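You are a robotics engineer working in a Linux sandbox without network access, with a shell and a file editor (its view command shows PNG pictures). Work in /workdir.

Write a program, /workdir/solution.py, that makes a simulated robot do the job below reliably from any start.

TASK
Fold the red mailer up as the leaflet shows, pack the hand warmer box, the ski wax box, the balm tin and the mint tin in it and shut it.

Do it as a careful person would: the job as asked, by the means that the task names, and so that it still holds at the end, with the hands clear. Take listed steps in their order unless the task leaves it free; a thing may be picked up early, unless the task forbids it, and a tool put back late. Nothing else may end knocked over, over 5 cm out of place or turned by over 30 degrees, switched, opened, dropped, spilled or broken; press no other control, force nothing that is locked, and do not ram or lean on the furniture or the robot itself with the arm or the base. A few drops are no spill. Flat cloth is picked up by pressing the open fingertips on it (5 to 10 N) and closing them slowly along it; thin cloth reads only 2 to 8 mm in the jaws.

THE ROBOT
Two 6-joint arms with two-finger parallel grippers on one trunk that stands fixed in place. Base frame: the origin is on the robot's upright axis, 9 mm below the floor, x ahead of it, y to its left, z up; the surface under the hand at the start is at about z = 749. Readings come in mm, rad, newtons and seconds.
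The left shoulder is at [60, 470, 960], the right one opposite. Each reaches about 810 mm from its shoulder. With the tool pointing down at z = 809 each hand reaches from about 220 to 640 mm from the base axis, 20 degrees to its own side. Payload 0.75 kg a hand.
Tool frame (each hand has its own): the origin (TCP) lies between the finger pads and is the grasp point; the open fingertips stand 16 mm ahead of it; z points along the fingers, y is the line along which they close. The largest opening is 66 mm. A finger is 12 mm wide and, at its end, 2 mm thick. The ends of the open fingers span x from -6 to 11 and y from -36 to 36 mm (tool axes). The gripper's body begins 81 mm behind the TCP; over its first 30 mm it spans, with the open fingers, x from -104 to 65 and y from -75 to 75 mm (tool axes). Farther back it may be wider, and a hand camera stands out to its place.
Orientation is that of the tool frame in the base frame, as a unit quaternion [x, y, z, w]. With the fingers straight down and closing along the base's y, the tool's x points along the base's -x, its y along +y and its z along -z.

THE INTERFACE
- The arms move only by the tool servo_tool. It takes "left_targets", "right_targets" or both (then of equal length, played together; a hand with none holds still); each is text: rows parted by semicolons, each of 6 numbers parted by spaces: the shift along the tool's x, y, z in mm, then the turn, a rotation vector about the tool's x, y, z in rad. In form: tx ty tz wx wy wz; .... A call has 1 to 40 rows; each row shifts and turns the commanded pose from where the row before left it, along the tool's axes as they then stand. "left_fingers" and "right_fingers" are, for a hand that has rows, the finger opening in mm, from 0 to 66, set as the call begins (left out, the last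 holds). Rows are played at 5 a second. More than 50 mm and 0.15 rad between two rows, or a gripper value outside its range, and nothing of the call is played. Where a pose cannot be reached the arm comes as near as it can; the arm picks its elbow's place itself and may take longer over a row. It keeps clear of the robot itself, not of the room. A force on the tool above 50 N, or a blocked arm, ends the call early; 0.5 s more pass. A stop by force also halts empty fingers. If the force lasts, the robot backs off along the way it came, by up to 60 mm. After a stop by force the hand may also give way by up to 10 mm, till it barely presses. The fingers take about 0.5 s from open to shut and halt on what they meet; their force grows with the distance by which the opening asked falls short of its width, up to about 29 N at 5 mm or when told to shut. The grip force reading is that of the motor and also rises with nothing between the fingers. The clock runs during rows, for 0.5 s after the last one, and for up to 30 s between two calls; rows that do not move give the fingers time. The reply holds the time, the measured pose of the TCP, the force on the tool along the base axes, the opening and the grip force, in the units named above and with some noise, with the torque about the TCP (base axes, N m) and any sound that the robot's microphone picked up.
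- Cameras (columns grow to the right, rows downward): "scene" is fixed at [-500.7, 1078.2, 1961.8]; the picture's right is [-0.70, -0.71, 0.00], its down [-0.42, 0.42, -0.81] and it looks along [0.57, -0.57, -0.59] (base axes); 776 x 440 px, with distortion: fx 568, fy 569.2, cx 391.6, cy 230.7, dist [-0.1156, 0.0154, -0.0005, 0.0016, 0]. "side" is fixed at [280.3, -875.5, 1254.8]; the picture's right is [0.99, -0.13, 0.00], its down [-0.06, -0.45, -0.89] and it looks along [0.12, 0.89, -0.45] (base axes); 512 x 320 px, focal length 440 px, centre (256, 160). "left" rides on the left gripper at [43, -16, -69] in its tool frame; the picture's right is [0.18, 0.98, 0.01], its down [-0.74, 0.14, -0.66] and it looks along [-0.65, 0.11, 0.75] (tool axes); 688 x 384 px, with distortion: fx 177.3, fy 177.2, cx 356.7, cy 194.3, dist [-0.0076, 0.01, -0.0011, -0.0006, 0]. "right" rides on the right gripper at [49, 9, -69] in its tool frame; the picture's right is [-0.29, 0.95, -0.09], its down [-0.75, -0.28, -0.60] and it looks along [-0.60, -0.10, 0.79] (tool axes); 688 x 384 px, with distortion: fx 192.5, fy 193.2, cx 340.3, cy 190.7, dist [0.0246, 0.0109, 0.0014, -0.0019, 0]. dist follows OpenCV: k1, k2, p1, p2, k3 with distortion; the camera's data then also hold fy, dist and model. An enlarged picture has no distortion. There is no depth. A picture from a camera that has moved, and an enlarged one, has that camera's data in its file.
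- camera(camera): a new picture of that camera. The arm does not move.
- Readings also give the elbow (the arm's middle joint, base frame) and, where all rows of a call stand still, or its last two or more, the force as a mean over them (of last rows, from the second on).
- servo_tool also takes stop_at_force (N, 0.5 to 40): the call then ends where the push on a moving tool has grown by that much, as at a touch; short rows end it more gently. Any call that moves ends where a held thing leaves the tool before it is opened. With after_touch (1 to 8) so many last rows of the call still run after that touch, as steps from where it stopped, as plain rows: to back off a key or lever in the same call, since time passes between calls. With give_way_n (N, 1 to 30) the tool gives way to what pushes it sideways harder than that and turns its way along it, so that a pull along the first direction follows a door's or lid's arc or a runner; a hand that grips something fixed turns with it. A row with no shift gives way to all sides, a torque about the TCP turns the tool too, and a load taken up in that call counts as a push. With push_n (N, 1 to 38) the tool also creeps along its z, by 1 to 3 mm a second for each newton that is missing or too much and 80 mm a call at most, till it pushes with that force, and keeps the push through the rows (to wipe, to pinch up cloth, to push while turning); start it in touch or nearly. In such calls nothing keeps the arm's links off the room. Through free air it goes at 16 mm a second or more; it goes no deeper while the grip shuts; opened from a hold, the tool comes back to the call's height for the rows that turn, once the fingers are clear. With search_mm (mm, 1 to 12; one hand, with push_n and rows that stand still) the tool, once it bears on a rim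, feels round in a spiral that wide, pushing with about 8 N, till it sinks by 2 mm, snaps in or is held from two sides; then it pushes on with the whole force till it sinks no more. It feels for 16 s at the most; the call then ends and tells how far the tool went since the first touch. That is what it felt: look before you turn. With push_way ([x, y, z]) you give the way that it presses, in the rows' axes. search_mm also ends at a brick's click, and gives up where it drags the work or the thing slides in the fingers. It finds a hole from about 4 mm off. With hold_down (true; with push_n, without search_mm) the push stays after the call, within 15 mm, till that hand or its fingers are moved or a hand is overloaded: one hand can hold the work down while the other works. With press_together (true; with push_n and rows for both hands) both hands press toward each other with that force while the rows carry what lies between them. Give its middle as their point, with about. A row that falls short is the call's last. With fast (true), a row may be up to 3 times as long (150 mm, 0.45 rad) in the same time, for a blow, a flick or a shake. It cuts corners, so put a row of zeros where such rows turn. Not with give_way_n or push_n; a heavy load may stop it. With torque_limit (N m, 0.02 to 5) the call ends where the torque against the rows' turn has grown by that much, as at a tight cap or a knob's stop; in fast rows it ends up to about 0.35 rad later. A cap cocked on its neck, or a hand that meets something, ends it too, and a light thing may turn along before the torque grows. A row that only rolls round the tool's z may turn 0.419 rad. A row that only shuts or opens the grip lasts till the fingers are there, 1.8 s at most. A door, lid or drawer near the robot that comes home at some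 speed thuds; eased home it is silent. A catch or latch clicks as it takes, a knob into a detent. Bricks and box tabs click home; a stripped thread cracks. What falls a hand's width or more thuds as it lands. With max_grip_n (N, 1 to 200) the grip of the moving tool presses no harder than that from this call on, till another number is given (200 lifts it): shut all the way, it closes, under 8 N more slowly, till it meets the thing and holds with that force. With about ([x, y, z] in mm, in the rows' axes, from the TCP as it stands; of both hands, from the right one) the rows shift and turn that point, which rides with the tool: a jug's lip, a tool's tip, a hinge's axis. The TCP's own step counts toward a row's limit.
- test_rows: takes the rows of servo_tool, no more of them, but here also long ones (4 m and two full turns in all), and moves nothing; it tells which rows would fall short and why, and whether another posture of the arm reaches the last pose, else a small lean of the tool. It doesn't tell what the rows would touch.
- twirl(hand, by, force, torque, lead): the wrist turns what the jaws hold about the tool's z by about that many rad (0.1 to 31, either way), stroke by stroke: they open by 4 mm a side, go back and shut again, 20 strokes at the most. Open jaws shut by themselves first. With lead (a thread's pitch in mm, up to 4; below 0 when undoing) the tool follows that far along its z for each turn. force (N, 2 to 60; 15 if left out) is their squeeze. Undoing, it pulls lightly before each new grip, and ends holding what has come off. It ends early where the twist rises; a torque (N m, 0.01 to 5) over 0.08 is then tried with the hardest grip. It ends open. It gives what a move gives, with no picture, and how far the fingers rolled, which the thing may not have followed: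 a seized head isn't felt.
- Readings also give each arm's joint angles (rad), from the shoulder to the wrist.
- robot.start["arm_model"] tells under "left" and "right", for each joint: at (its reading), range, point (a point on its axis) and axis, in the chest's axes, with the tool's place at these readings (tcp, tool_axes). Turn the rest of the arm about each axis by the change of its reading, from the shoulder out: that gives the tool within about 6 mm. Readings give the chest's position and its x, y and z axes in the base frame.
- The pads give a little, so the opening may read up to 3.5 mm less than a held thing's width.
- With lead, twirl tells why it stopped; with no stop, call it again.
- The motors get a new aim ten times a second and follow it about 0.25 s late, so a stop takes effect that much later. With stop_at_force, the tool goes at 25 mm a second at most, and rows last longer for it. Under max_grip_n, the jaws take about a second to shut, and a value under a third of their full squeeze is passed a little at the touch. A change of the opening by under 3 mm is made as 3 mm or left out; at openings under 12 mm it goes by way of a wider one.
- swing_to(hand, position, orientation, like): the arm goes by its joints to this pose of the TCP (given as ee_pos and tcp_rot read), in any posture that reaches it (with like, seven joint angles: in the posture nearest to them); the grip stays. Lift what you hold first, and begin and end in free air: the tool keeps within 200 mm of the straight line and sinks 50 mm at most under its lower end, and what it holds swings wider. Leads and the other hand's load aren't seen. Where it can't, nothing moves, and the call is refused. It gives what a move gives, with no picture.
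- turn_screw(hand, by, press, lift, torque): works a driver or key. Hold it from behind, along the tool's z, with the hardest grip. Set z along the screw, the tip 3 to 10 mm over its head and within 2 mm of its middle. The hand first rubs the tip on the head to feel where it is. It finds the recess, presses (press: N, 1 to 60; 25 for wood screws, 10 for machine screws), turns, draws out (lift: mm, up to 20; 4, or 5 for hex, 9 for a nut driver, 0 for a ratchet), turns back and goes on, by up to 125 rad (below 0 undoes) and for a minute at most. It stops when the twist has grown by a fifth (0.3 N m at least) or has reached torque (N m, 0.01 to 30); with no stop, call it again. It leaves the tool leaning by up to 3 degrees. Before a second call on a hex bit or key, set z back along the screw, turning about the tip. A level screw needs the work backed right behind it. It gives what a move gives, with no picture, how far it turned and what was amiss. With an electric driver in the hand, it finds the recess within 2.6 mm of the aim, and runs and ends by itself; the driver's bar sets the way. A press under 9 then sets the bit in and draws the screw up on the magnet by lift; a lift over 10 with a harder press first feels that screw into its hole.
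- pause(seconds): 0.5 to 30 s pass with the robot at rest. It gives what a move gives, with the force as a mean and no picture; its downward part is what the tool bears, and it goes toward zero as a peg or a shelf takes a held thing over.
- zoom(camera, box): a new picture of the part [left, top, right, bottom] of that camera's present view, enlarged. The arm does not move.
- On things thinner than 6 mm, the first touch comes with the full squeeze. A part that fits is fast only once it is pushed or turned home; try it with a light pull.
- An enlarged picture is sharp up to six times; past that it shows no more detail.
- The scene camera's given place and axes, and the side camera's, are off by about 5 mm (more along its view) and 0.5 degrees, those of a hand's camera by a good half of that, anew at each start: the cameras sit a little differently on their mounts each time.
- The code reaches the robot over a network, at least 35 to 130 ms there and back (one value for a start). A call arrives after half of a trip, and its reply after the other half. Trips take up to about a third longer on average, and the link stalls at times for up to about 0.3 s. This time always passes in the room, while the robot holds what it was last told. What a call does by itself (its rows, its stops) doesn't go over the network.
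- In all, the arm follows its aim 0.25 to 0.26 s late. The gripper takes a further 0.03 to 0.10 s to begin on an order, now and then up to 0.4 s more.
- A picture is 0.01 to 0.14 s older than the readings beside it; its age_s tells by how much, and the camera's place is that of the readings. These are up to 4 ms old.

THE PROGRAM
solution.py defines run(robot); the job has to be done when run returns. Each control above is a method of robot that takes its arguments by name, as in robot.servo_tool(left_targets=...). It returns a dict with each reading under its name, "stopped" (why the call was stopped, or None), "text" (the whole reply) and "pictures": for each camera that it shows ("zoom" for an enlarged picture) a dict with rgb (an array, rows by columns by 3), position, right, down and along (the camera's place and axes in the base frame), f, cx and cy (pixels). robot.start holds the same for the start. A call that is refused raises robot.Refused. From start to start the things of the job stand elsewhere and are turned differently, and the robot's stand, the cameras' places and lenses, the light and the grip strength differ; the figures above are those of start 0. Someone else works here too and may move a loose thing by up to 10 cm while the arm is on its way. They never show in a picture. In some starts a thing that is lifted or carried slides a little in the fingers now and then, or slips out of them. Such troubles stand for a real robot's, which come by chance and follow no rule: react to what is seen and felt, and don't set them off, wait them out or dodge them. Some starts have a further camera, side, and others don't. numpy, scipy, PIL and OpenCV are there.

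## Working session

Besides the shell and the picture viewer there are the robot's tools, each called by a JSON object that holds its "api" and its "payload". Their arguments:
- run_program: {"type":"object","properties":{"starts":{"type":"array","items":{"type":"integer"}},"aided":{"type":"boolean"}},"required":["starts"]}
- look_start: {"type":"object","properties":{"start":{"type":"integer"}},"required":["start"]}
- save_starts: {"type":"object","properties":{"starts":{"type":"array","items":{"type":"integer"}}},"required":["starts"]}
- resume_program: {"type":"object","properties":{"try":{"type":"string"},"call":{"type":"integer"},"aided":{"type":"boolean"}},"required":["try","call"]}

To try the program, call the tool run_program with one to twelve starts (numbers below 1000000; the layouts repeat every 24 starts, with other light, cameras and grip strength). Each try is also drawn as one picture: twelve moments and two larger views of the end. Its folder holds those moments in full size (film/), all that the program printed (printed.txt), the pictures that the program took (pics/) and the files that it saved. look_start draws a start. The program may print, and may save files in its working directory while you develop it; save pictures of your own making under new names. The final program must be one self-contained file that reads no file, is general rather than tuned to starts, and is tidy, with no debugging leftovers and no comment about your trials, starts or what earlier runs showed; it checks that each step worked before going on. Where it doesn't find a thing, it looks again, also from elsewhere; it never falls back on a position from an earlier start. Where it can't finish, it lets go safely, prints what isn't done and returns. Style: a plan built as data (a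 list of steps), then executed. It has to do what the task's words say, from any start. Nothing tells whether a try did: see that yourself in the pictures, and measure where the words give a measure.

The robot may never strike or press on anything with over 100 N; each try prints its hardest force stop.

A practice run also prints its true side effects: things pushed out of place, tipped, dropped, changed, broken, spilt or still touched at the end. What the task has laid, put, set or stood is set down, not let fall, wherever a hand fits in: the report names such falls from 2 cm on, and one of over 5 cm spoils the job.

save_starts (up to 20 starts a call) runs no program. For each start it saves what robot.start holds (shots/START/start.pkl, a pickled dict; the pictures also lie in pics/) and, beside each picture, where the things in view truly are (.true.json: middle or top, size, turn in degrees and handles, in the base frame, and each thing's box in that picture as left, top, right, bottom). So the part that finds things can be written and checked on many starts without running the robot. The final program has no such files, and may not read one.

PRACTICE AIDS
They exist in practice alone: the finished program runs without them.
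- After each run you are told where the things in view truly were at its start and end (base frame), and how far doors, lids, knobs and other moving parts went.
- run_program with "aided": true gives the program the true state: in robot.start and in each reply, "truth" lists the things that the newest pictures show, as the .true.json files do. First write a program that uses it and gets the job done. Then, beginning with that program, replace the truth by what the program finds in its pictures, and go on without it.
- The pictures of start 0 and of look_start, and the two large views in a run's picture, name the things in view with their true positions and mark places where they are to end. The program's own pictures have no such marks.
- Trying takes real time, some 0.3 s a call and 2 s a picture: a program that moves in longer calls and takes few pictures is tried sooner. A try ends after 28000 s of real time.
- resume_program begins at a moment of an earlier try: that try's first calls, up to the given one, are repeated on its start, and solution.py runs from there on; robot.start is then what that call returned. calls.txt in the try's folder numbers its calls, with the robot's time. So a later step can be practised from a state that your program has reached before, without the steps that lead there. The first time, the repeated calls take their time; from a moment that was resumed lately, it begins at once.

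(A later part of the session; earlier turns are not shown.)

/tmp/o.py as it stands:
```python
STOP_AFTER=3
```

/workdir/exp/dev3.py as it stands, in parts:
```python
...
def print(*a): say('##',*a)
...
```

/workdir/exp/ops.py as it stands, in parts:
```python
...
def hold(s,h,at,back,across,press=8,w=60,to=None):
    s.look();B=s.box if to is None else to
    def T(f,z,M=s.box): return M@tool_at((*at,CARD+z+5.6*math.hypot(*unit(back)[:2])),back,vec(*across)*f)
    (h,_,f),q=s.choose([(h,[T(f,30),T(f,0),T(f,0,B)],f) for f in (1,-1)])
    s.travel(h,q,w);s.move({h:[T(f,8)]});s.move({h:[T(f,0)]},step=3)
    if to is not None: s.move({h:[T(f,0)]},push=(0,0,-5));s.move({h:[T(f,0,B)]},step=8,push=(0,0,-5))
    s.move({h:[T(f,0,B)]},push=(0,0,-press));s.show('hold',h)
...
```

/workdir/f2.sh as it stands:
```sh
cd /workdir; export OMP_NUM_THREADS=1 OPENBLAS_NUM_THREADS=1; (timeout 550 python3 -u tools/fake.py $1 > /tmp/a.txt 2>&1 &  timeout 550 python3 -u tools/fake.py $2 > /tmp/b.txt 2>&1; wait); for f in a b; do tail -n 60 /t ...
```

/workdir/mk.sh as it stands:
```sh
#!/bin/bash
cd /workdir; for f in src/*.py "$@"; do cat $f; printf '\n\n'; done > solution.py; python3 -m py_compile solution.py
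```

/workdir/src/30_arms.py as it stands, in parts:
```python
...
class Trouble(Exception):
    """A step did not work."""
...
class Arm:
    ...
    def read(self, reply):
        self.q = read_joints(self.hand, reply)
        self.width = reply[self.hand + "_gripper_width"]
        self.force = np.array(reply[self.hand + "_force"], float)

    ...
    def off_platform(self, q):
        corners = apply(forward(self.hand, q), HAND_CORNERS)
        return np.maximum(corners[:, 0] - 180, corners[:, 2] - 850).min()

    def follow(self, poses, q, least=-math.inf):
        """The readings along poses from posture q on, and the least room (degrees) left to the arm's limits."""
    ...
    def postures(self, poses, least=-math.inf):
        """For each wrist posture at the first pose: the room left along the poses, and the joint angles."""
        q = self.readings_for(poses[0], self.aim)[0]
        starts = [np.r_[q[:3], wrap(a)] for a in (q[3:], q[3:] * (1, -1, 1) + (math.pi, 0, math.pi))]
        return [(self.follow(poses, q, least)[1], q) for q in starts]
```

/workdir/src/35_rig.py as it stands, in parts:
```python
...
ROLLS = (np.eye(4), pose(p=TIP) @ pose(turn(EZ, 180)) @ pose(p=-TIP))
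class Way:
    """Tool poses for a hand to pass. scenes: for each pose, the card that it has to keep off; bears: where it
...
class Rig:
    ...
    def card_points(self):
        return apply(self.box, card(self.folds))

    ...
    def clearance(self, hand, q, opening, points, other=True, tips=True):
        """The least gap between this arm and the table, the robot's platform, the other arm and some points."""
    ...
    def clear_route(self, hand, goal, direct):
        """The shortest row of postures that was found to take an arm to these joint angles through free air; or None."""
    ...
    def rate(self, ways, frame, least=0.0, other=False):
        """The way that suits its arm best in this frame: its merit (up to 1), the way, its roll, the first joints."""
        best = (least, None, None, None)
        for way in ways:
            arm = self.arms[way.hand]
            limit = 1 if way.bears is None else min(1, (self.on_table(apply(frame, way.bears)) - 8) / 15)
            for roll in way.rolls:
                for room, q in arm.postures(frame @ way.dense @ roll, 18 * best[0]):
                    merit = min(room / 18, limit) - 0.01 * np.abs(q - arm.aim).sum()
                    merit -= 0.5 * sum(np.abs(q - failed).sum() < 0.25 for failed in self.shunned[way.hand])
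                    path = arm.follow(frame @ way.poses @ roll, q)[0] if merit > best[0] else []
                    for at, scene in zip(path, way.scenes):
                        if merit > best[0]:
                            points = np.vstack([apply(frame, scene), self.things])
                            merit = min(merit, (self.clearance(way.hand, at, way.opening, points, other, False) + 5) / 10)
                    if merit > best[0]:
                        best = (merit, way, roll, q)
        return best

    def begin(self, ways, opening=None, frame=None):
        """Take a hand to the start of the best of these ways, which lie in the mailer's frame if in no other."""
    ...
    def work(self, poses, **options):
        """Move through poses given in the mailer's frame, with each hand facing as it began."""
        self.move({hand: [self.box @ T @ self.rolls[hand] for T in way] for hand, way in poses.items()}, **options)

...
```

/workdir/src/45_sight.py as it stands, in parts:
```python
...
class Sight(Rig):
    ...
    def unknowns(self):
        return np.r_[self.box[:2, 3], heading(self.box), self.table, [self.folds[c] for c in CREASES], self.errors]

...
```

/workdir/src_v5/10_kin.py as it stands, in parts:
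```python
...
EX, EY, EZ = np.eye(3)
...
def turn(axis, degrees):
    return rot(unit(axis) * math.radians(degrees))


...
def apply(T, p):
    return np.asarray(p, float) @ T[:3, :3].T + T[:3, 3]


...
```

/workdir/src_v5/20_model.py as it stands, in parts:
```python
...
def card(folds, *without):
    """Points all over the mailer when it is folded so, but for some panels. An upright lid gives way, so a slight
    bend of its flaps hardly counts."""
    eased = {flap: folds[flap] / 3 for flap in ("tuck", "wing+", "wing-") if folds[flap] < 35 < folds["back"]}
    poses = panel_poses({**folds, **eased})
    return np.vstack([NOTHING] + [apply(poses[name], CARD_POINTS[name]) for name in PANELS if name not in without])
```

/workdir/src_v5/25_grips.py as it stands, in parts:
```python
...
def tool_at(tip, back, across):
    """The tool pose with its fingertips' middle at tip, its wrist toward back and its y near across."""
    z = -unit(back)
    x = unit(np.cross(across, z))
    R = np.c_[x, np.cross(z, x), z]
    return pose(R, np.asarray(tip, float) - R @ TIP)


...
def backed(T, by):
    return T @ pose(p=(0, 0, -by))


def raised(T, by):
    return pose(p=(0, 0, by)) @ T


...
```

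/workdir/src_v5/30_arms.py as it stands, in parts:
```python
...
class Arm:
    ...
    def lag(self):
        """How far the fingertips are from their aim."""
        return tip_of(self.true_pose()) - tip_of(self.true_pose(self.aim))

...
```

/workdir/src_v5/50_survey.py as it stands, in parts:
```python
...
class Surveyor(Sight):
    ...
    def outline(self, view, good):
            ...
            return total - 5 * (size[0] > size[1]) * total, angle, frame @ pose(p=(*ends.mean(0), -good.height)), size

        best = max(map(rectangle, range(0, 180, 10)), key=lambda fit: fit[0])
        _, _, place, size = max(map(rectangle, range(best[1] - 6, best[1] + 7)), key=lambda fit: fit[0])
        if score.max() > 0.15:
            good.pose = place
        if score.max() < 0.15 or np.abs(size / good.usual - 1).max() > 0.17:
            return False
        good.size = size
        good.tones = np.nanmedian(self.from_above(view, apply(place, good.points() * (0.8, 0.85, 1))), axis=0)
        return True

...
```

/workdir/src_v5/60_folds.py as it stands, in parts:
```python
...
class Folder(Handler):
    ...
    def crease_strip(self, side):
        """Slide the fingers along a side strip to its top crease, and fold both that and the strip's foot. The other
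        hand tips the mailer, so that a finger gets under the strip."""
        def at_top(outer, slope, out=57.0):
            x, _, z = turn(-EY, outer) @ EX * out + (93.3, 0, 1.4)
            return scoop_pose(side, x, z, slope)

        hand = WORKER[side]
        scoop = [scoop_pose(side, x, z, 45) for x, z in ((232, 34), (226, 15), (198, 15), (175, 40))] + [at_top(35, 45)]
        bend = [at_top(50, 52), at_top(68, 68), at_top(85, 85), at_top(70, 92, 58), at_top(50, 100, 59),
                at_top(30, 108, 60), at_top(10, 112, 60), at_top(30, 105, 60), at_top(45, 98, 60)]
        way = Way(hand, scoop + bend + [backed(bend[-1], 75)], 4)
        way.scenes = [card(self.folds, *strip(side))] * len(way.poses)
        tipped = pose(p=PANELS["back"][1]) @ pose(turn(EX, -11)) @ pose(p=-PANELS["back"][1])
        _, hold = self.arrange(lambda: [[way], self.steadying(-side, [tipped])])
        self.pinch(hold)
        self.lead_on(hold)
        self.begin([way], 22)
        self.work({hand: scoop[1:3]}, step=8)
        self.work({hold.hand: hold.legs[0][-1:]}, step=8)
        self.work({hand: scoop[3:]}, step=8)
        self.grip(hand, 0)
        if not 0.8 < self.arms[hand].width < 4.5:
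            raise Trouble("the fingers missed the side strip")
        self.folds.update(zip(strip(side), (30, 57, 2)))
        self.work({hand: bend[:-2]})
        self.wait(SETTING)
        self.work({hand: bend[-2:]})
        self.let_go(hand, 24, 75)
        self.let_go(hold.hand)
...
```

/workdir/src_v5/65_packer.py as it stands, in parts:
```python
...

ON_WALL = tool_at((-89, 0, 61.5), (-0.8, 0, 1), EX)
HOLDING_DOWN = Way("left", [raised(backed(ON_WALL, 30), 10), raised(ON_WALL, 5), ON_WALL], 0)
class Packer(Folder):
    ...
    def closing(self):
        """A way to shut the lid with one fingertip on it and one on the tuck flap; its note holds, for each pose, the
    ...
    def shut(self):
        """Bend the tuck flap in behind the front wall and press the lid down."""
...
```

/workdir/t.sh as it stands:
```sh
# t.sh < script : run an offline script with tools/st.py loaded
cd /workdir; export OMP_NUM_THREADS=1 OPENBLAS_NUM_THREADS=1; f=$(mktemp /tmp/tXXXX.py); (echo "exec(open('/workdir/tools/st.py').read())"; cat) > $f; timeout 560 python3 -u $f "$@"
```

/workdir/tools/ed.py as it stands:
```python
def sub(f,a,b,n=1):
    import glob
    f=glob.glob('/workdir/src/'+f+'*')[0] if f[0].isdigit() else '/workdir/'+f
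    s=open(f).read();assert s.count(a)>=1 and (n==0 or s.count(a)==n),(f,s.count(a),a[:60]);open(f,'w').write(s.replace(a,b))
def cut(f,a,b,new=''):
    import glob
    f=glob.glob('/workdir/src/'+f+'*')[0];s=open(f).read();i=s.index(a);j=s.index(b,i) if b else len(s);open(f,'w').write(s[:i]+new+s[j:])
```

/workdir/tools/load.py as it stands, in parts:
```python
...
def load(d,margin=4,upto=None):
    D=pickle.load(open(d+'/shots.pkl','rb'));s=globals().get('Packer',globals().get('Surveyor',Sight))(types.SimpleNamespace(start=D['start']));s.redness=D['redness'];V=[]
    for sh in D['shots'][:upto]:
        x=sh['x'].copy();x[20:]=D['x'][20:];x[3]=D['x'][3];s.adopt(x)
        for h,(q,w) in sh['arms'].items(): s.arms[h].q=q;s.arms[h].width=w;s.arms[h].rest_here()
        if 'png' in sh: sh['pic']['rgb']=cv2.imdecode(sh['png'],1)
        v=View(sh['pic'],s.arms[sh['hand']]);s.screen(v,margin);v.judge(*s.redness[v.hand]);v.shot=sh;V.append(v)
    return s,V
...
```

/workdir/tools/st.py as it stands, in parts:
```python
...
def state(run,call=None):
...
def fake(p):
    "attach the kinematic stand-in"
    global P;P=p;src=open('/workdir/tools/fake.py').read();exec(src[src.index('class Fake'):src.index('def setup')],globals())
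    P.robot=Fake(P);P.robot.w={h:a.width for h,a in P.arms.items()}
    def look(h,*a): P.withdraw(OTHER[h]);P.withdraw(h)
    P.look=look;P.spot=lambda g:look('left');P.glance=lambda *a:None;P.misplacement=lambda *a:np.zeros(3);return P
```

```bash
cd /workdir && ./t.sh <<'E'
import time
for run,c in (('071_start16',962),('071_start1',None),('071_start2',None)):
  D=sorted(pickle.load(open('/workdir/runs/%s/states.pkl'%run,'rb')))
  P=fake(state(run,c or D[-2]))
  hd=P.hold_down
  def f():
    m,way,roll,q=P.rate([HOLDING_DOWN],P.box,other=True);arm=P.arms['left'];print(P.unknowns()[:3],np.degrees(arm.aim),np.degrees(q),arm.off_platform(arm.aim),arm.off_platform(q))
    for r in ROLLS: print([(round(a),np.degrees(b).round()) for a,b in arm.postures(P.box@way.dense@r)])
    cl=P.clearance;C=collections.Counter();last=[None]
    def g(h,x,w,pts):
        v=cl(h,x,w,pts);a=dict(plat=4*arm.off_platform(x)+8,card=cl(h,x,w,P.card_points()[::2],False),things=cl(h,x,w,P.things,False),other=v+1e-3)
        if v<12: C[min(a,key=a.get)]+=1
        return v
    P.clearance=g;print([len(P.clear_route('left',q,True) or []) for _ in range(4)],C);raise Trouble('x')
  P.hold_down=f
  try: P.shut();print('ok')
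  except Trouble as e: print(e)
E
```

```text
[ 465.4  -55.9 -102.2] [ -62.4   41.   108.7  116.6   61.  -153.2] [-32.2  47.9  65.6 134.1 -58.8   2.8] 26.818754411095398 207.8607862415746
[(-2, array([ -32.,   48.,   66.,  -46.,   59., -177.])), (17, array([-32.,  48.,  66., 134., -59.,   3.]))]
[(-3, array([ -32.,   49.,   64.,  135.,  -60., -178.])), (16, array([-32.,  49.,  64., -45.,  60.,   2.]))]
[0, 0, 0, 0] Counter({'things': 181, 'card': 173, 'plat': 92, 'other': 51})
x
[ 448.4  -38.7 -110.3] [ -56.6   38.9  117.7  134.7   63.9 -163.4] [-29.7  49.3  62.1 136.2 -67.5   8.3] 38.33030675138417 221.97457643181986
[(3, array([ -30.,   49.,   62.,  -44.,   67., -172.])), (17, array([-30.,  49.,  62., 136., -67.,   8.]))]
[(2, array([ -30.,   50.,   60.,  137.,  -67., -172.])), (15, array([-30.,  50.,  60., -43.,  67.,   8.]))]
[3, 3, 3, 3] Counter({'card': 68, 'other': 10})
x
[ 464.2  -28.1 -105.5] [ -58.7   42.   116.2  130.6   68.9 -163.3] [-29.1  47.3  66.5 136.5 -63.3   6.8] 30.779135074306794 218.12183377091225
[(2, array([ -29.,   47.,   66.,  -43.,   63., -173.])), (18, array([-29.,  47.,  66., 137., -63.,   7.]))]
[(1, array([ -29.,   48.,   64.,  137.,  -64., -174.])), (17, array([-29.,  48.,  64., -43.,  64.,   6.]))]
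[3, 3, 4, 3] Counter({'card': 98, 'other': 7})
x
```

```bash
cd /workdir && ./t.sh <<'E'
for run,c in (('071_start16',962),('071_start1',None),('071_start2',None)):
  D=sorted(pickle.load(open('/workdir/runs/%s/states.pkl'%run,'rb')))
  P=fake(state(run,c or D[-2]))
  def f():
    arm=P.arms['left'];print(P.unknowns()[:3],np.degrees(arm.aim).round());cl=P.closing();R=P.arms['right'];q0=R.q.copy()
    path=R.follow(P.box@cl.poses@P.rolls['right'],R.q)[0]
    for back in ((-0.8,0,1),(-0.8,0.4,1),(-0.8,-0.6,1),(-0.9,-1.2,1),(-1.1,-2,1),(-1.6,-3,1),(-1.5,-1,1),(-2,-2,1)):
      T=tool_at((-89,0,62.5),back,EX);way=Way('left',[raised(backed(T,30),10),raised(T,5),T],0);o=[]
      for i,r in enumerate(ROLLS):
        for room,q in arm.postures(P.box@way.dense@r):
          if room<5: continue
          qe=arm.follow(P.box@way.dense@r,q)[0][-1];g=[]
          for qr,(lid,op) in zip(path[1:],cl.note):
            R.q=qr;g.append((P.clearance('left',qe,0,apply(P.box,card({**P.folds,'lid':lid})),False,False),P.clearance('left',qe,0,P.things)))
          R.q=q0;o.append('r%d room %d d %d gaps %s'%(i,room,np.degrees(np.abs(q-arm.aim).sum()),np.min(g,0).round()))
      print(back,' | '.join(o))
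    raise Trouble('x')
  P.hold_down=f
  try: P.shut();print('ok')
  except Trouble as e: pass
E
```

```text
[ 465.4  -55.9 -102.2] [ -62.   41.  109.  117.   61. -153.]
(-0.8, 0, 1) r0 room 17 d 373 gaps [ 2. 12.] | r1 room 16 d 401 gaps [2. 7.]
(-0.8, 0.4, 1) 
(-0.8, -0.6, 1) r0 room 16 d 292 gaps [-1. 29.] | r0 room 16 d 332 gaps [-1. 29.] | r1 room 17 d 149 gaps [-1. 29.] | r1 room 16 d 468 gaps [-1. 29.]
(-0.9, -1.2, 1) r0 room 15 d 515 gaps [-2. 32.] | r1 room 5 d 658 gaps [-2. 32.] | r1 room 14 d 333 gaps [-2. 32.]
(-1.1, -2, 1) r0 room 9 d 241 gaps [-3.  7.] | r1 room 26 d 396 gaps [-3. 23.]
(-1.6, -3, 1) r0 room 8 d 230 gaps [-14. -14.] | r1 room 22 d 408 gaps [-3. 10.]
(-1.5, -1, 1) r0 room 25 d 383 gaps [-3. 18.] | r0 room 25 d 451 gaps [-3. 18.] | r1 room 25 d 269 gaps [-3. 16.] | r1 room 25 d 561 gaps [-3. 16.]
(-2, -2, 1) r0 room 16 d 441 gaps [-5. -5.] | r0 room 23 d 528 gaps [-5. -5.] | r1 room 16 d 621 gaps [-2. 13.] | r1 room 23 d 347 gaps [-2. 13.]
[ 448.4  -38.7 -110.3] [ -57.   39.  118.  135.   64. -163.]
(-0.8, 0, 1) r0 room 16 d 397 gaps [ 2. 40.] | r1 room 15 d 448 gaps [ 2. 40.]
(-0.8, 0.4, 1) 
(-0.8, -0.6, 1) r0 room 26 d 324 gaps [-1. 34.] | r0 room 25 d 382 gaps [-1. 34.] | r1 room 26 d 199 gaps [-1. 34.] | r1 room 27 d 502 gaps [-1. 34.]
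(-0.9, -1.2, 1) r0 room 20 d 461 gaps [-2. 32.] | r0 room 19 d 508 gaps [-2. 32.] | r1 room 20 d 639 gaps [-2. 32.] | r1 room 18 d 325 gaps [-2. 32.]
(-1.1, -2, 1) r0 room 10 d 577 gaps [-3.  7.] | r1 room 28 d 396 gaps [-3. 23.]
(-1.6, -3, 1) r1 room 24 d 414 gaps [-3. 10.]
(-1.5, -1, 1) r0 room 25 d 390 gaps [-3. 31.] | r0 room 25 d 473 gaps [-3. 31.] | r1 room 25 d 569 gaps [-3. 33.] | r1 room 25 d 291 gaps [-3. 33.]
(-2, -2, 1) r0 room 24 d 448 gaps [-5. -5.] | r0 room 24 d 544 gaps [-5. -5.] | r1 room 24 d 627 gaps [-2. 13.] | r1 room 24 d 362 gaps [-2. 13.]
[ 464.2  -28.1 -105.5] [ -59.   42.  116.  131.   69. -163.]
(-0.8, 0, 1) r0 room 18 d 392 gaps [ 2. 38.] | r1 room 17 d 435 gaps [ 2. 38.]
(-0.8, 0.4, 1) 
(-0.8, -0.6, 1) r0 room 22 d 330 gaps [-1. 33.] | r0 room 22 d 381 gaps [-1. 33.] | r1 room 22 d 198 gaps [-1. 31.] | r1 room 22 d 508 gaps [-1. 31.]
(-0.9, -1.2, 1) r0 room 18 d 483 gaps [-2. 33.] | r0 room 18 d 526 gaps [-2. 33.] | r1 room 17 d 662 gaps [-2. 33.] | r1 room 17 d 343 gaps [-2. 33.]
(-1.1, -2, 1) r0 room 5 d 591 gaps [-3.  7.] | r1 room 28 d 410 gaps [-3. 23.]
(-1.6, -3, 1) r1 room 25 d 425 gaps [-3. 10.]
(-1.5, -1, 1) r0 room 26 d 404 gaps [-3. 31.] | r0 room 26 d 481 gaps [-3. 31.] | r1 room 26 d 582 gaps [-3. 33.] | r1 room 26 d 299 gaps [-3. 33.]
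(-2, -2, 1) r0 room 24 d 458 gaps [-5. -5.] | r0 room 24 d 551 gaps [-5. -5.] | r1 room 25 d 639 gaps [-2. 13.] | r1 room 25 d 370 gaps [-2. 13.]
```

```bash
cd /workdir && python3 - <<'E'
exec(open('tools/ed.py').read())
sub('35','''                    merit = min(room / 18, limit) - 0.01 * np.abs(q - arm.aim).sum()
''','''                    merit = min(room / 18, limit)
                    merit -= abs(merit) * (0.03 if other else 0.01) * np.abs(q - arm.aim).sum()
''')
sub('65','tool_at((-89, 0, 61.5), (-0.8, 0, 1), EX)','tool_at((-89.5, 2, 64), (-0.8, -0.55, 1), EX)')
sub('60','''((232, 34), (226, 15), (198, 15), (175, 40))]''','''((244, 38), (240, 20), (194, 20), (175, 40))]''')
sub('60','turn(EX, -11)','turn(EX, -13)')
sub('60','''        self.begin([way], 22)
        self.work({hand: scoop[1:3]}, step=8)
        self.work({hold.hand: hold.legs[0][-1:]}, step=8)
        self.work({hand: scoop[3:]}, step=8)
''','''        self.begin([way], 38)
        self.work({hand: scoop[1:3]}, step=8)
        self.work({hold.hand: hold.legs[0][-1:]}, step=8)
        if side * self.arms[hand].lag() @ self.box[:3, 0] > 8:
            raise Trouble("the fingers met the side strip's edge")
        self.work({hand: scoop[3:]}, step=8, opening=22)
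''')
sub('50','''        good.size = size
''','''        good.size = np.full(2, size.max()) if good.round else size
''')
E
grep -h "spot balm" runs/07*/log.txt runs/068*/log.txt | cut -c1-70 | awk '{printf "%s;", $0} END {print ""}' | sed 's/spot balm tin//g; s/  */ /g' | cut -c1-1800; grep -h "spot mint" runs/07*/log.txt | awk '{printf "%s;", $0} END {print ""}' | sed 's/spot mint tin//g; s/  */ /g' | cut -c1-900; python3 - <<'E'
import json,glob
S={}
for f in glob.glob('/workdir/shots/*/pics/*.true.json'):
    d=json.load(open(f));d=d if isinstance(d,list) else d.get('things',d.get('truth'))
    for t in d:
        if 'tin' in t['name'] or t['name'].endswith('box'): S.setdefault(t['name'],set()).add(tuple(t['size']))
import numpy as np
for k,v in S.items(): v=np.array(list(v));print(k,v.min(0),v.max(0))
E
```

```text
 1 [-1.1 1. ] [-0.9 -0.3] -44; 1 [-1.7 0.6] [-0.3 -0.3] 25; 1 [-1.8 0.3] [-0.3 -0.3] -31; 1 [-3. 2.2] [-0.5 -0.5] 16; 3 [ 2.5 -1.5] [-2.6 -1.5] -86; 1 [ 2.9 -1.1] [-1.5 -1.5] -77; 1 [ 1.9 -1.3] [-1.5 -0.9] -79; 1 [ 2. -1.9] [-5.4 -3.1] 7; 1 [-1. -0.4] [-1.3 -0.8] -15; 1 [-0.5 -0.2] [-1.9 -1.3] -81; 1 [-1. -1.1] [-1.9 -1.9] -6; 1 [-2.6 -1.3] [-0.9 -0.3] -51; 1 [-3.6 -1.6] [-0.9 -0.3] -75; 1 [-6. 0.4] [-1.4 -1.4] 36; 1 [1.4 0.7] [-4.3 0.2] -31; 1 [1.8 1. ] [-7.1 0.8] -38; 1 [2.6 2.1] [-4.8 -1.5] 30; 1 [1.2 0.5] [-3.1 -3.1] -39; 1 [-5.2 0.6] [0.7 1.2] -35; 1 [-0.8 -1.1] [-0.9 -0.9] -28; 1 [-1.2 -1.1] [-0.9 -0.9] 33; 1 [-1.5 -0.7] [-1.5 -0.3] 43; 1 [-1.1 -0.3] [-1.5 0.2] 20; 1 [1.3 2.8] [-1.7 -1.1] -8; 1 [1.5 2.4] [-0.6 -0.6] 71; 1 [ 1.9 -1.3] [-1.1 -1.1] 75; 1 [ 2.2 -0.4] [-2.3 -0.6] 87; 1 [-2.8 3. ] [-0.6 -0. ] 87; 1 [-3.1 3. ] [-1.1 -0.6] 86; 1 [-3. 2.6] [-1.1 -0. ] -45; 1 [-4.3 1. ] [-0.6 -0.6] -30; 1 [-0.5 -0.6] [-1.3 -1.3] -3; 1 [-0.6 -1.3] [-1.3 -1.3]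 -47; 1 [0.8 1. ] [-2.6 -1.5] -80; 1 [0.8 2.1] [-2.6 -0.9] -64; 1 [-0.1 -0.6] [-0.8 0.3] -71; 1 [ 0.2 -1.3] [-1.9 -0.2] 46; 1 [ 0.6 -1.7] [-0.2 -0.2] -52; 1 [-1.5 -1.6] [-1.5 -0.3] 43; 1 [-1.5 -0.1] [-0.9 0.2] 14; 1 [-2.7 0.8] [-0.3 -0.3] 55; 1 [-2. 0.7] [-0. 0.5] 26; 1 [-2. 0.2] [-0. 1.7] 75; 1 [-2.5 -0.8] [-0. 0.5] -84;
 1 [-1.6 0.6] [-2. -2.] -1; 1 [-1.6 0.4] [-1.5 -2. ] -1; 3 [-1.3 -0.4] [-1.5 -2.5] -1; 1 [1.4 1.2] [-1. -2.] 1; 1 [ 3. -1.1] [-1.5 -1.5] 0; 1 [-0.4 -0.1] [-1. -1.5] 1; 1 [-0.2 -0.2] [-0.5 -1. ] 0; 1 [-1.4 -0.3] [-1. -1.5] 0; 1 [ 1.2 -0.8] [-0.5 0. ] 1; 1 [ 1.2 -0.9] [-0.5 -0.5] 0; 1 [2. 0.1] [-0.5 -0.5] 0; 1 [ 2. -1.2] [-0.5 -0.5] 0; 1 [0.4 0.5] [-2. -2.5] -1; 1 [-1.4 0. ] [-2.5 -3. ] -1; 1 [ 1.4 -0.9] [-0.5 -1. ] 0; 1 [ 2.4 -0.9] [ 0. -1.] 0; 1 [ 1.8 -1.2] [ 0. -1.] 1; 1 [ 1.1 -0.4] [ 0. -0.5] 1; 1 [-0.9 1.5] [-1. -2.] 0; 1 [-1. 1.2] [-1. -2.] 1; 1 [ 0.3 -1.1] [-2. -1.5] 0; 1 [ 0.5 -1.7] [-2.5 -2. ] 0; 1 [ 0.9 -1.4] [-2. -2.] 0; 1 [ 1. -1.7] [-2. -1.5] 0;
hand warmer box [78. 46. 16.] [91. 53. 18.]
ski wax box [74. 39. 17.] [86. 45. 19.]
balm tin [47. 47. 17.] [54. 54. 19.]
mint tin [57. 38. 16.] [65. 44. 18.]
```

```bash
cd /workdir && echo "STOP_AFTER=7" > /tmp/o.py && ./mk.sh exp/dev3.py /tmp/o.py && ./f2.sh 3 16
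```

```text
clear_table [] ok t=67 cpu=1;[array([ 400., -410.]), array([440., 410.]), array([540., 410.]), array([ 300., -410.])];   shift [394. -26.] -96;   crank back ear+ left; leg l ['back ear+'] -167 leg r ['back ear+'] -96[9.]     crank front ear+ right;raise_front [] ok t=143 cpu=3;   shift [424. -27.] -73; leg r ['back ear+'] -73[8.]  raise_front [] ok t=185 cpu=1;   shift [398. -73.] -131; leg r ['front'] -131[8.]  raise_front [] ok t=221 cpu=2;   shift [378. -33.] -110; leg r ['front'] -110[8.]  raise_back [] ok t=252 cpu=1;   shift [394. -24.] -95; leg r ['front'] -95[6.]  raise_back [] ok t=293 cpu=13;[10. 10.]  fold_ears [-1] ok t=332 cpu=0;[10. 10.]  fold_ears [1] ok t=365 cpu=0;   shift [398. -23.] -83; leg r ['front'] -83[ 6. 10.]  roll_side [1] ok t=416 cpu=3;[10.  9.]  roll_side [1] ok t=466 cpu=0;   shift [401. -20.] -98; leg r ['front'] -98[ 5. 10.]  roll_side [-1] ok t=524 cpu=4;[10. 10.]  roll_side [-1] ok t=570 cpu=0;[7.]  pack ['hand warmer box', -1] ok t=600 cpu=0;[5.]  pack ['ski wax box', 1] ok t=634 cpu=0;[10.]  pack ['balm tin', -1, 'hand warmer box'] ok t=659 cpu=0;[10.]  pack ['mint tin', 1, 'ski wax box'] ok t=684 cpu=0;   shift [353.   1.] -94; leg l [] -94[ 8.  8. 10.]  fold_flaps [] ok t=771 cpu=4;   shift [431. -43.] -114; leg l [] -114[ 6. 10. 10. 10.]  shut [] ok t=863 cpu=7;
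clear_table [] ok t=51 cpu=1;[array([335., 385.]), array([ 400., -410.]), array([ 500., -410.]), array([460., 410.])];   crank front ear+ right;raise_front [] ok t=70 cpu=0;   shift [421. -57.] -70; leg r ['front ear+'] -70[9.]  raise_front [] ok t=109 cpu=1;   shift [ 404. -101.] -132; leg r ['front'] -132[8.]  raise_front [] ok t=145 cpu=2;   crank back ear+ right;raise_back [] ok t=160 cpu=0;   shift [376. -58.] -110; leg r ['front'] -110[8.]  raise_back [] ok t=192 cpu=1;   shift [395. -25.] -95; leg r ['front'] -95[6.]  raise_back [] ok t=230 cpu=9;   shift [386. -15.] -86; leg r ['front'] -86[ 9. 10.]  fold_ears [-1] ok t=277 cpu=5;[10. 10.]  fold_ears [1] ok t=314 cpu=0;   shift [405. -29.] -81; leg r ['front'] -81[ 6. 10.]  roll_side [1] ok t=365 cpu=3;[10.  9.]  roll_side [1] ok t=416 cpu=0;   shift [394. -21.] -100; leg r ['front'] -100[ 5. 10.]  roll_side [-1] ok t=473 cpu=3;[ 7. 10.]  roll_side [-1] ok t=525 cpu=0;[9.]  pack ['hand warmer box', -1] ok t=554 cpu=0;[10.]  pack ['ski wax box', 1] ok t=580 cpu=0;[8.]  pack ['balm tin', -1, 'hand warmer box'] ok t=606 cpu=0;[7.]  pack ['mint tin', 1, 'ski wax box'] ok t=639 cpu=0;[ 9.  7. 10.]  fold_flaps [] ok t=707 cpu=1;   shift [448. -63.] -112; leg r [] -112[ 8. 10. 10. 10.]  shut [] ok t=801 cpu=5;
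```

{"api": "run_program", "payload": {"starts": [0,3,4,5,6,7,8,9,10,11], "aided": true}}

```text
start 0: the program ran to its end; ended at 1968 s after 1098 calls; force stops 0; side effects: none; picture: runs/072_start0/film.png
truly, at the start (base frame, mm): red mailer middle [394.0, -85.0, 750.0], turned -41.0 degrees; hand warmer box middle [404.0, -317.0, 758.0], turned 100.0 degrees; red mailer inside top [396.0, -82.0, 752.0], turned -41.0 degrees; ski wax box middle [573.0, -285.0, 757.0], turned 146.0 degrees; balm tin middle [561.0, 237.0, 758.0], turned -177.0 degrees; mint tin middle [317.0, 140.0, 757.0], turned 33.0 degrees; red mailer left lid wing middle [421.0, 103.0, 750.0], turned to 0.0 degrees (shut 90.0, open 0.0); red mailer left back ear middle [361.0, 48.0, 750.0], turned to 0.0 degrees (shut 90.0, open 0.0); red mailer lid middle [499.0, 35.0, 750.0], turned to -0.0 degrees (shut 90.0, open 0.0); red mailer tuck flap middle [548.0, 92.0, 750.0], turned to -0.0 degrees (shut 90.0, open 0.0); red mailer left wall top middle [277.0, 17.0, 750.0], turned to -0.0 degrees (shut 90.0, open 0.0); red mailer left outer wall middle [301.0, -5.0, 750.0], turned to -0.0 degrees (shut 90.0, open 0.0); red mailer back wall middle [447.0, -24.0, 750.0], turned to -0.0 degrees (shut 90.0, open 0.0); red mailer left inner wall middle [253.0, 37.0, 750.0], turned to -0.0 degrees (shut 90.0, open 0.0); red mailer right front ear middle [426.0, -219.0, 750.0], turned to -0.0 degrees (shut 90.0, open 0.0); red mailer front wall middle [341.0, -146.0, 750.0], turned to 0.0 degrees (shut 90.0, open 0.0)
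truly, at the end (base frame, mm): red mailer middle [438.0, -92.0, 750.0], turned -104.0 degrees; hand warmer box middle [441.0, -72.0, 761.0], turned -9.0 degrees; red mailer inside top [442.0, -93.0, 752.0], turned -104.0 degrees; ski wax box middle [431.0, -140.0, 760.0], turned -13.0 degrees; balm tin middle [436.0, -74.0, 780.0], turned -61.0 degrees; mint tin middle [427.0, -135.0, 777.0], turned -12.0 degrees; red mailer right wall top middle [416.0, -179.0, 808.0], turned to 91.5 degrees (shut 90.0, open 0.0); red mailer right lid wing middle [417.0, -172.0, 794.0], turned to 88.7 degrees (shut 90.0, open 0.0); red mailer right outer wall middle [415.0, -183.0, 780.0], turned to 89.5 degrees (shut 90.0, open 0.0); red mailer right front ear middle [388.0, -172.0, 778.0], turned to 89.4 degrees (shut 90.0, open 0.0); red mailer right inner wall middle [417.0, -176.0, 780.0], turned to 87.8 degrees (shut 90.0, open 0.0); red mailer right back ear middle [445.0, -186.0, 778.0], turned to 89.4 degrees (shut 90.0, open 0.0); red mailer lid middle [441.0, -93.0, 815.0], turned to 82.7 degrees (shut 90.0, open 0.0); red mailer tuck flap middle [392.0, -80.0, 797.0], turned to 95.6 degrees (shut 90.0, open 0.0); red mailer front wall middle [388.0, -79.0, 779.0], turned to 89.6 degrees (shut 90.0, open 0.0); red mailer back wall middle [488.0, -105.0, 780.0], turned to 89.4 degrees (shut 90.0, open 0.0)
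truly, parts that move: red mailer left lid wing turns from 90 (shut) to 0 (open) degrees: 0 at the start, 0 to 112 on the way, 88.7 at the end; red mailer left back ear turns from 90 (shut) to 0 (open) degrees: 0 at the start, -1.4 to 132.6 on the way, 89.4 at the end; red mailer lid turns from 90 (shut) to 0 (open) degrees: -0 at the start, -10.3 to 84 on the way, 82.7 at the end; red mailer tuck flap turns from 90 (shut) to 0 (open) degrees: -0 at the start, -0.4 to 123.1 on the way, 95.6 at the end; red mailer left wall top turns from 90 (shut) to 0 (open) degrees: -0 at the start, -0 to 102.9 on the way, 94.9 at the end; red mailer left outer wall turns from 90 (shut) to 0 (open) degrees: -0 at the start, -0 to 90.4 on the way, 89.5 at the end; red mailer back wall turns from 90 (shut) to 0 (open) degrees: -0 at the start, -0 to 135.9 on the way, 89.4 at the end; red mailer left inner wall turns from 90 (shut) to 0 (open) degrees: -0 at the start, -0 to 103.3 on the way, 84.4 at the end

start 3: the program ran to its end; ended at 1723 s after 962 calls; force stops 0; side effects: none; picture: runs/072_start3/film.png
truly, at the start (base frame, mm): red mailer middle [483.0, 46.0, 751.0], turned 85.0 degrees; hand warmer box middle [420.0, -251.0, 758.0], turned 152.0 degrees; red mailer inside top [479.0, 47.0, 753.0], turned 85.0 degrees; ski wax box middle [417.0, 305.0, 758.0], turned 141.0 degrees; balm tin middle [361.0, 265.0, 759.0], turned -19.0 degrees; mint tin middle [317.0, -225.0, 758.0], turned -15.0 degrees; red mailer right back ear middle [415.0, 166.0, 751.0], turned to 0.0 degrees (shut 90.0, open 0.0); red mailer right lid wing middle [334.0, 164.0, 751.0], turned to 0.0 degrees (shut 90.0, open 0.0); red mailer right outer wall middle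 [494.0, 168.0, 751.0], turned to -0.0 degrees (shut 90.0, open 0.0); red mailer right wall top middle [498.0, 200.0, 751.0], turned to -0.0 degrees (shut 90.0, open 0.0); red mailer back wall middle [403.0, 54.0, 751.0], turned to -0.0 degrees (shut 90.0, open 0.0); red mailer lid middle [324.0, 61.0, 751.0], turned to -0.0 degrees (shut 90.0, open 0.0); red mailer right inner wall middle [500.0, 232.0, 751.0], turned to -0.0 degrees (shut 90.0, open 0.0); red mailer tuck flap middle [249.0, 68.0, 751.0], turned to -0.0 degrees (shut 90.0, open 0.0); red mailer left lid wing middle [314.0, -41.0, 751.0], turned to 0.0 degrees (shut 90.0, open 0.0); red mailer left back ear middle [394.0, -58.0, 751.0], turned to 0.0 degrees (shut 90.0, open 0.0)
truly, at the end (base frame, mm): red mailer middle [458.0, -58.0, 751.0], turned -111.0 degrees; hand warmer box middle [469.0, -32.0, 761.0], turned -22.0 degrees; red mailer inside top [462.0, -59.0, 753.0], turned -111.0 degrees; ski wax box middle [450.0, -87.0, 761.0], turned 159.0 degrees; balm tin middle [470.0, -30.0, 780.0], turned -104.0 degrees; mint tin middle [444.0, -89.0, 778.0], turned -21.0 degrees; red mailer right wall top middle [426.0, -142.0, 809.0], turned to 93.1 degrees (shut 90.0, open 0.0); red mailer right outer wall middle [425.0, -145.0, 781.0], turned to 89.5 degrees (shut 90.0, open 0.0); red mailer right front ear middle [398.0, -131.0, 779.0], turned to 89.4 degrees (shut 90.0, open 0.0); red mailer right back ear middle [452.0, -152.0, 778.0], turned to 89.5 degrees (shut 90.0, open 0.0); red mailer right inner wall middle [427.0, -138.0, 781.0], turned to 86.2 degrees (shut 90.0, open 0.0); red mailer right lid wing middle [430.0, -135.0, 786.0], turned to 88.9 degrees (shut 90.0, open 0.0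); red mailer lid middle [458.0, -58.0, 807.0], turned to 91.3 degrees (shut 90.0, open 0.0); red mailer back wall middle [506.0, -76.0, 780.0], turned to 91.3 degrees (shut 90.0, open 0.0); red mailer front wall middle [410.0, -39.0, 780.0], turned to 89.1 degrees (shut 90.0, open 0.0); red mailer tuck flap middle [412.0, -40.0, 779.0], turned to 88.2 degrees (shut 90.0, open 0.0)
truly, parts that move: red mailer right back ear turns from 90 (shut) to 0 (open) degrees: 0 at the start, -1.5 to 133 on the way, 89.5 at the end; red mailer right lid wing turns from 90 (shut) to 0 (open) degrees: 0 at the start, 0 to 110.6 on the way, 88.9 at the end; red mailer right outer wall turns from 90 (shut) to 0 (open) degrees: -0 at the start, -0.6 to 90.5 on the way, 89.5 at the end; red mailer right wall top turns from 90 (shut) to 0 (open) degrees: -0 at the start, -0 to 103.3 on the way, 93.1 at the end; red mailer back wall turns from 90 (shut) to 0 (open) degrees: -0 at the start, -0.1 to 136.2 on the way, 91.3 at the end; red mailer lid turns from 90 (shut) to 0 (open) degrees: -0 at the start, -1.6 to 91.4 on the way, 91.3 at the end; red mailer right inner wall turns from 90 (shut) to 0 (open) degrees: -0 at the start, -0 to 108.6 on the way, 86.2 at the end; red mailer tuck flap turns from 90 (shut) to 0 (open) degrees: -0 at the start, -0.1 to 122.5 on the way, 88.2 at the end

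start 4: the program ran to its end; ended at 2078 s after 1194 calls; force stops 0; side effects: none; picture: runs/072_start4/film.png
truly, at the start (base frame, mm): red mailer middle [387.0, 106.0, 747.0], turned 119.0 degrees; hand warmer box middle [634.0, -131.0, 755.0], turned -110.0 degrees; red mailer inside top [384.0, 104.0, 749.0], turned 119.0 degrees; ski wax box middle [343.0, 356.0, 755.0], turned 176.0 degrees; balm tin middle [284.0, -449.0, 755.0], turned 132.0 degrees; mint tin middle [498.0, 334.0, 754.0], turned -134.0 degrees; red mailer right outer wall middle [327.0, 213.0, 747.0], turned to -0.0 degrees (shut 90.0, open 0.0); red mailer right front ear middle [401.0, 243.0, 747.0], turned to -0.0 degrees (shut 90.0, open 0.0); red mailer right wall top middle [311.0, 241.0, 747.0], turned to -0.0 degrees (shut 90.0, open 0.0); red mailer front wall middle [457.0, 146.0, 747.0], turned to 0.0 degrees (shut 90.0, open 0.0); red mailer right back ear middle [263.0, 166.0, 747.0], turned to 0.0 degrees (shut 90.0, open 0.0); red mailer right inner wall middle [296.0, 269.0, 747.0], turned to 0.0 degrees (shut 90.0, open 0.0); red mailer back wall middle [317.0, 67.0, 747.0], turned to -0.0 degrees (shut 90.0, open 0.0); red mailer right lid wing middle [197.0, 118.0, 747.0], turned to 0.0 degrees (shut 90.0, open 0.0); red mailer left front ear middle [511.0, 47.0, 747.0], turned to -0.0 degrees (shut 90.0, open 0.0); red mailer lid middle [248.0, 28.0, 747.0], turned to -0.0 degrees (shut 90.0, open 0.0)
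truly, at the end (base frame, mm): red mailer middle [447.0, -47.0, 747.0], turned -115.0 degrees; hand warmer box middle [463.0, -27.0, 758.0], turned -24.0 degrees; red mailer inside top [451.0, -49.0, 749.0], turned -115.0 degrees; ski wax box middle [431.0, -77.0, 758.0], turned 152.0 degrees; balm tin middle [452.0, -36.0, 776.0], turned -138.0 degrees; mint tin middle [434.0, -84.0, 775.0], turned 153.0 degrees; red mailer right wall top middle [409.0, -129.0, 805.0], turned to 93.0 degrees (shut 90.0, open 0.0); red mailer right outer wall middle [408.0, -132.0, 777.0], turned to 89.5 degrees (shut 90.0, open 0.0); red mailer right back ear middle [435.0, -141.0, 775.0], turned to 89.5 degrees (shut 90.0, open 0.0); red mailer right inner wall middle [411.0, -125.0, 777.0], turned to 86.3 degrees (shut 90.0, open 0.0); red mailer right lid wing middle [413.0, -122.0, 782.0], turned to 88.9 degrees (shut 90.0, open 0.0); red mailer right front ear middle [382.0, -116.0, 775.0], turned to 89.4 degrees (shut 90.0, open 0.0); red mailer lid middle [448.0, -47.0, 803.0], turned to 91.5 degrees (shut 90.0, open 0.0); red mailer back wall middle [493.0, -69.0, 777.0], turned to 91.2 degrees (shut 90.0, open 0.0)
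truly, parts that move: red mailer right outer wall turns from 90 (shut) to 0 (open) degrees: -0 at the start, -0.8 to 90.4 on the way, 89.5 at the end; red mailer right front ear turns from 90 (shut) to 0 (open) degrees: -0 at the start, -25.1 to 146.8 on the way, 89.4 at the end; red mailer right wall top turns from 90 (shut) to 0 (open) degrees: -0 at the start, -0.1 to 99.1 on the way, 93 at the end; red mailer front wall turns from 90 (shut) to 0 (open) degrees: 0 at the start, -1 to 146.7 on the way, 89.3 at the end; red mailer right back ear turns from 90 (shut) to 0 (open) degrees: 0 at the start, -0.3 to 132.7 on the way, 89.5 at the end; red mailer right inner wall turns from 90 (shut) to 0 (open) degrees: 0 at the start, 0 to 108.4 on the way, 86.3 at the end; red mailer back wall turns from 90 (shut) to 0 (open) degrees: -0 at the start, -0 to 135.9 on the way, 91.2 at the end; red mailer right lid wing turns from 90 (shut) to 0 (open) degrees: 0 at the start, 0 to 110.1 on the way, 88.9 at the end

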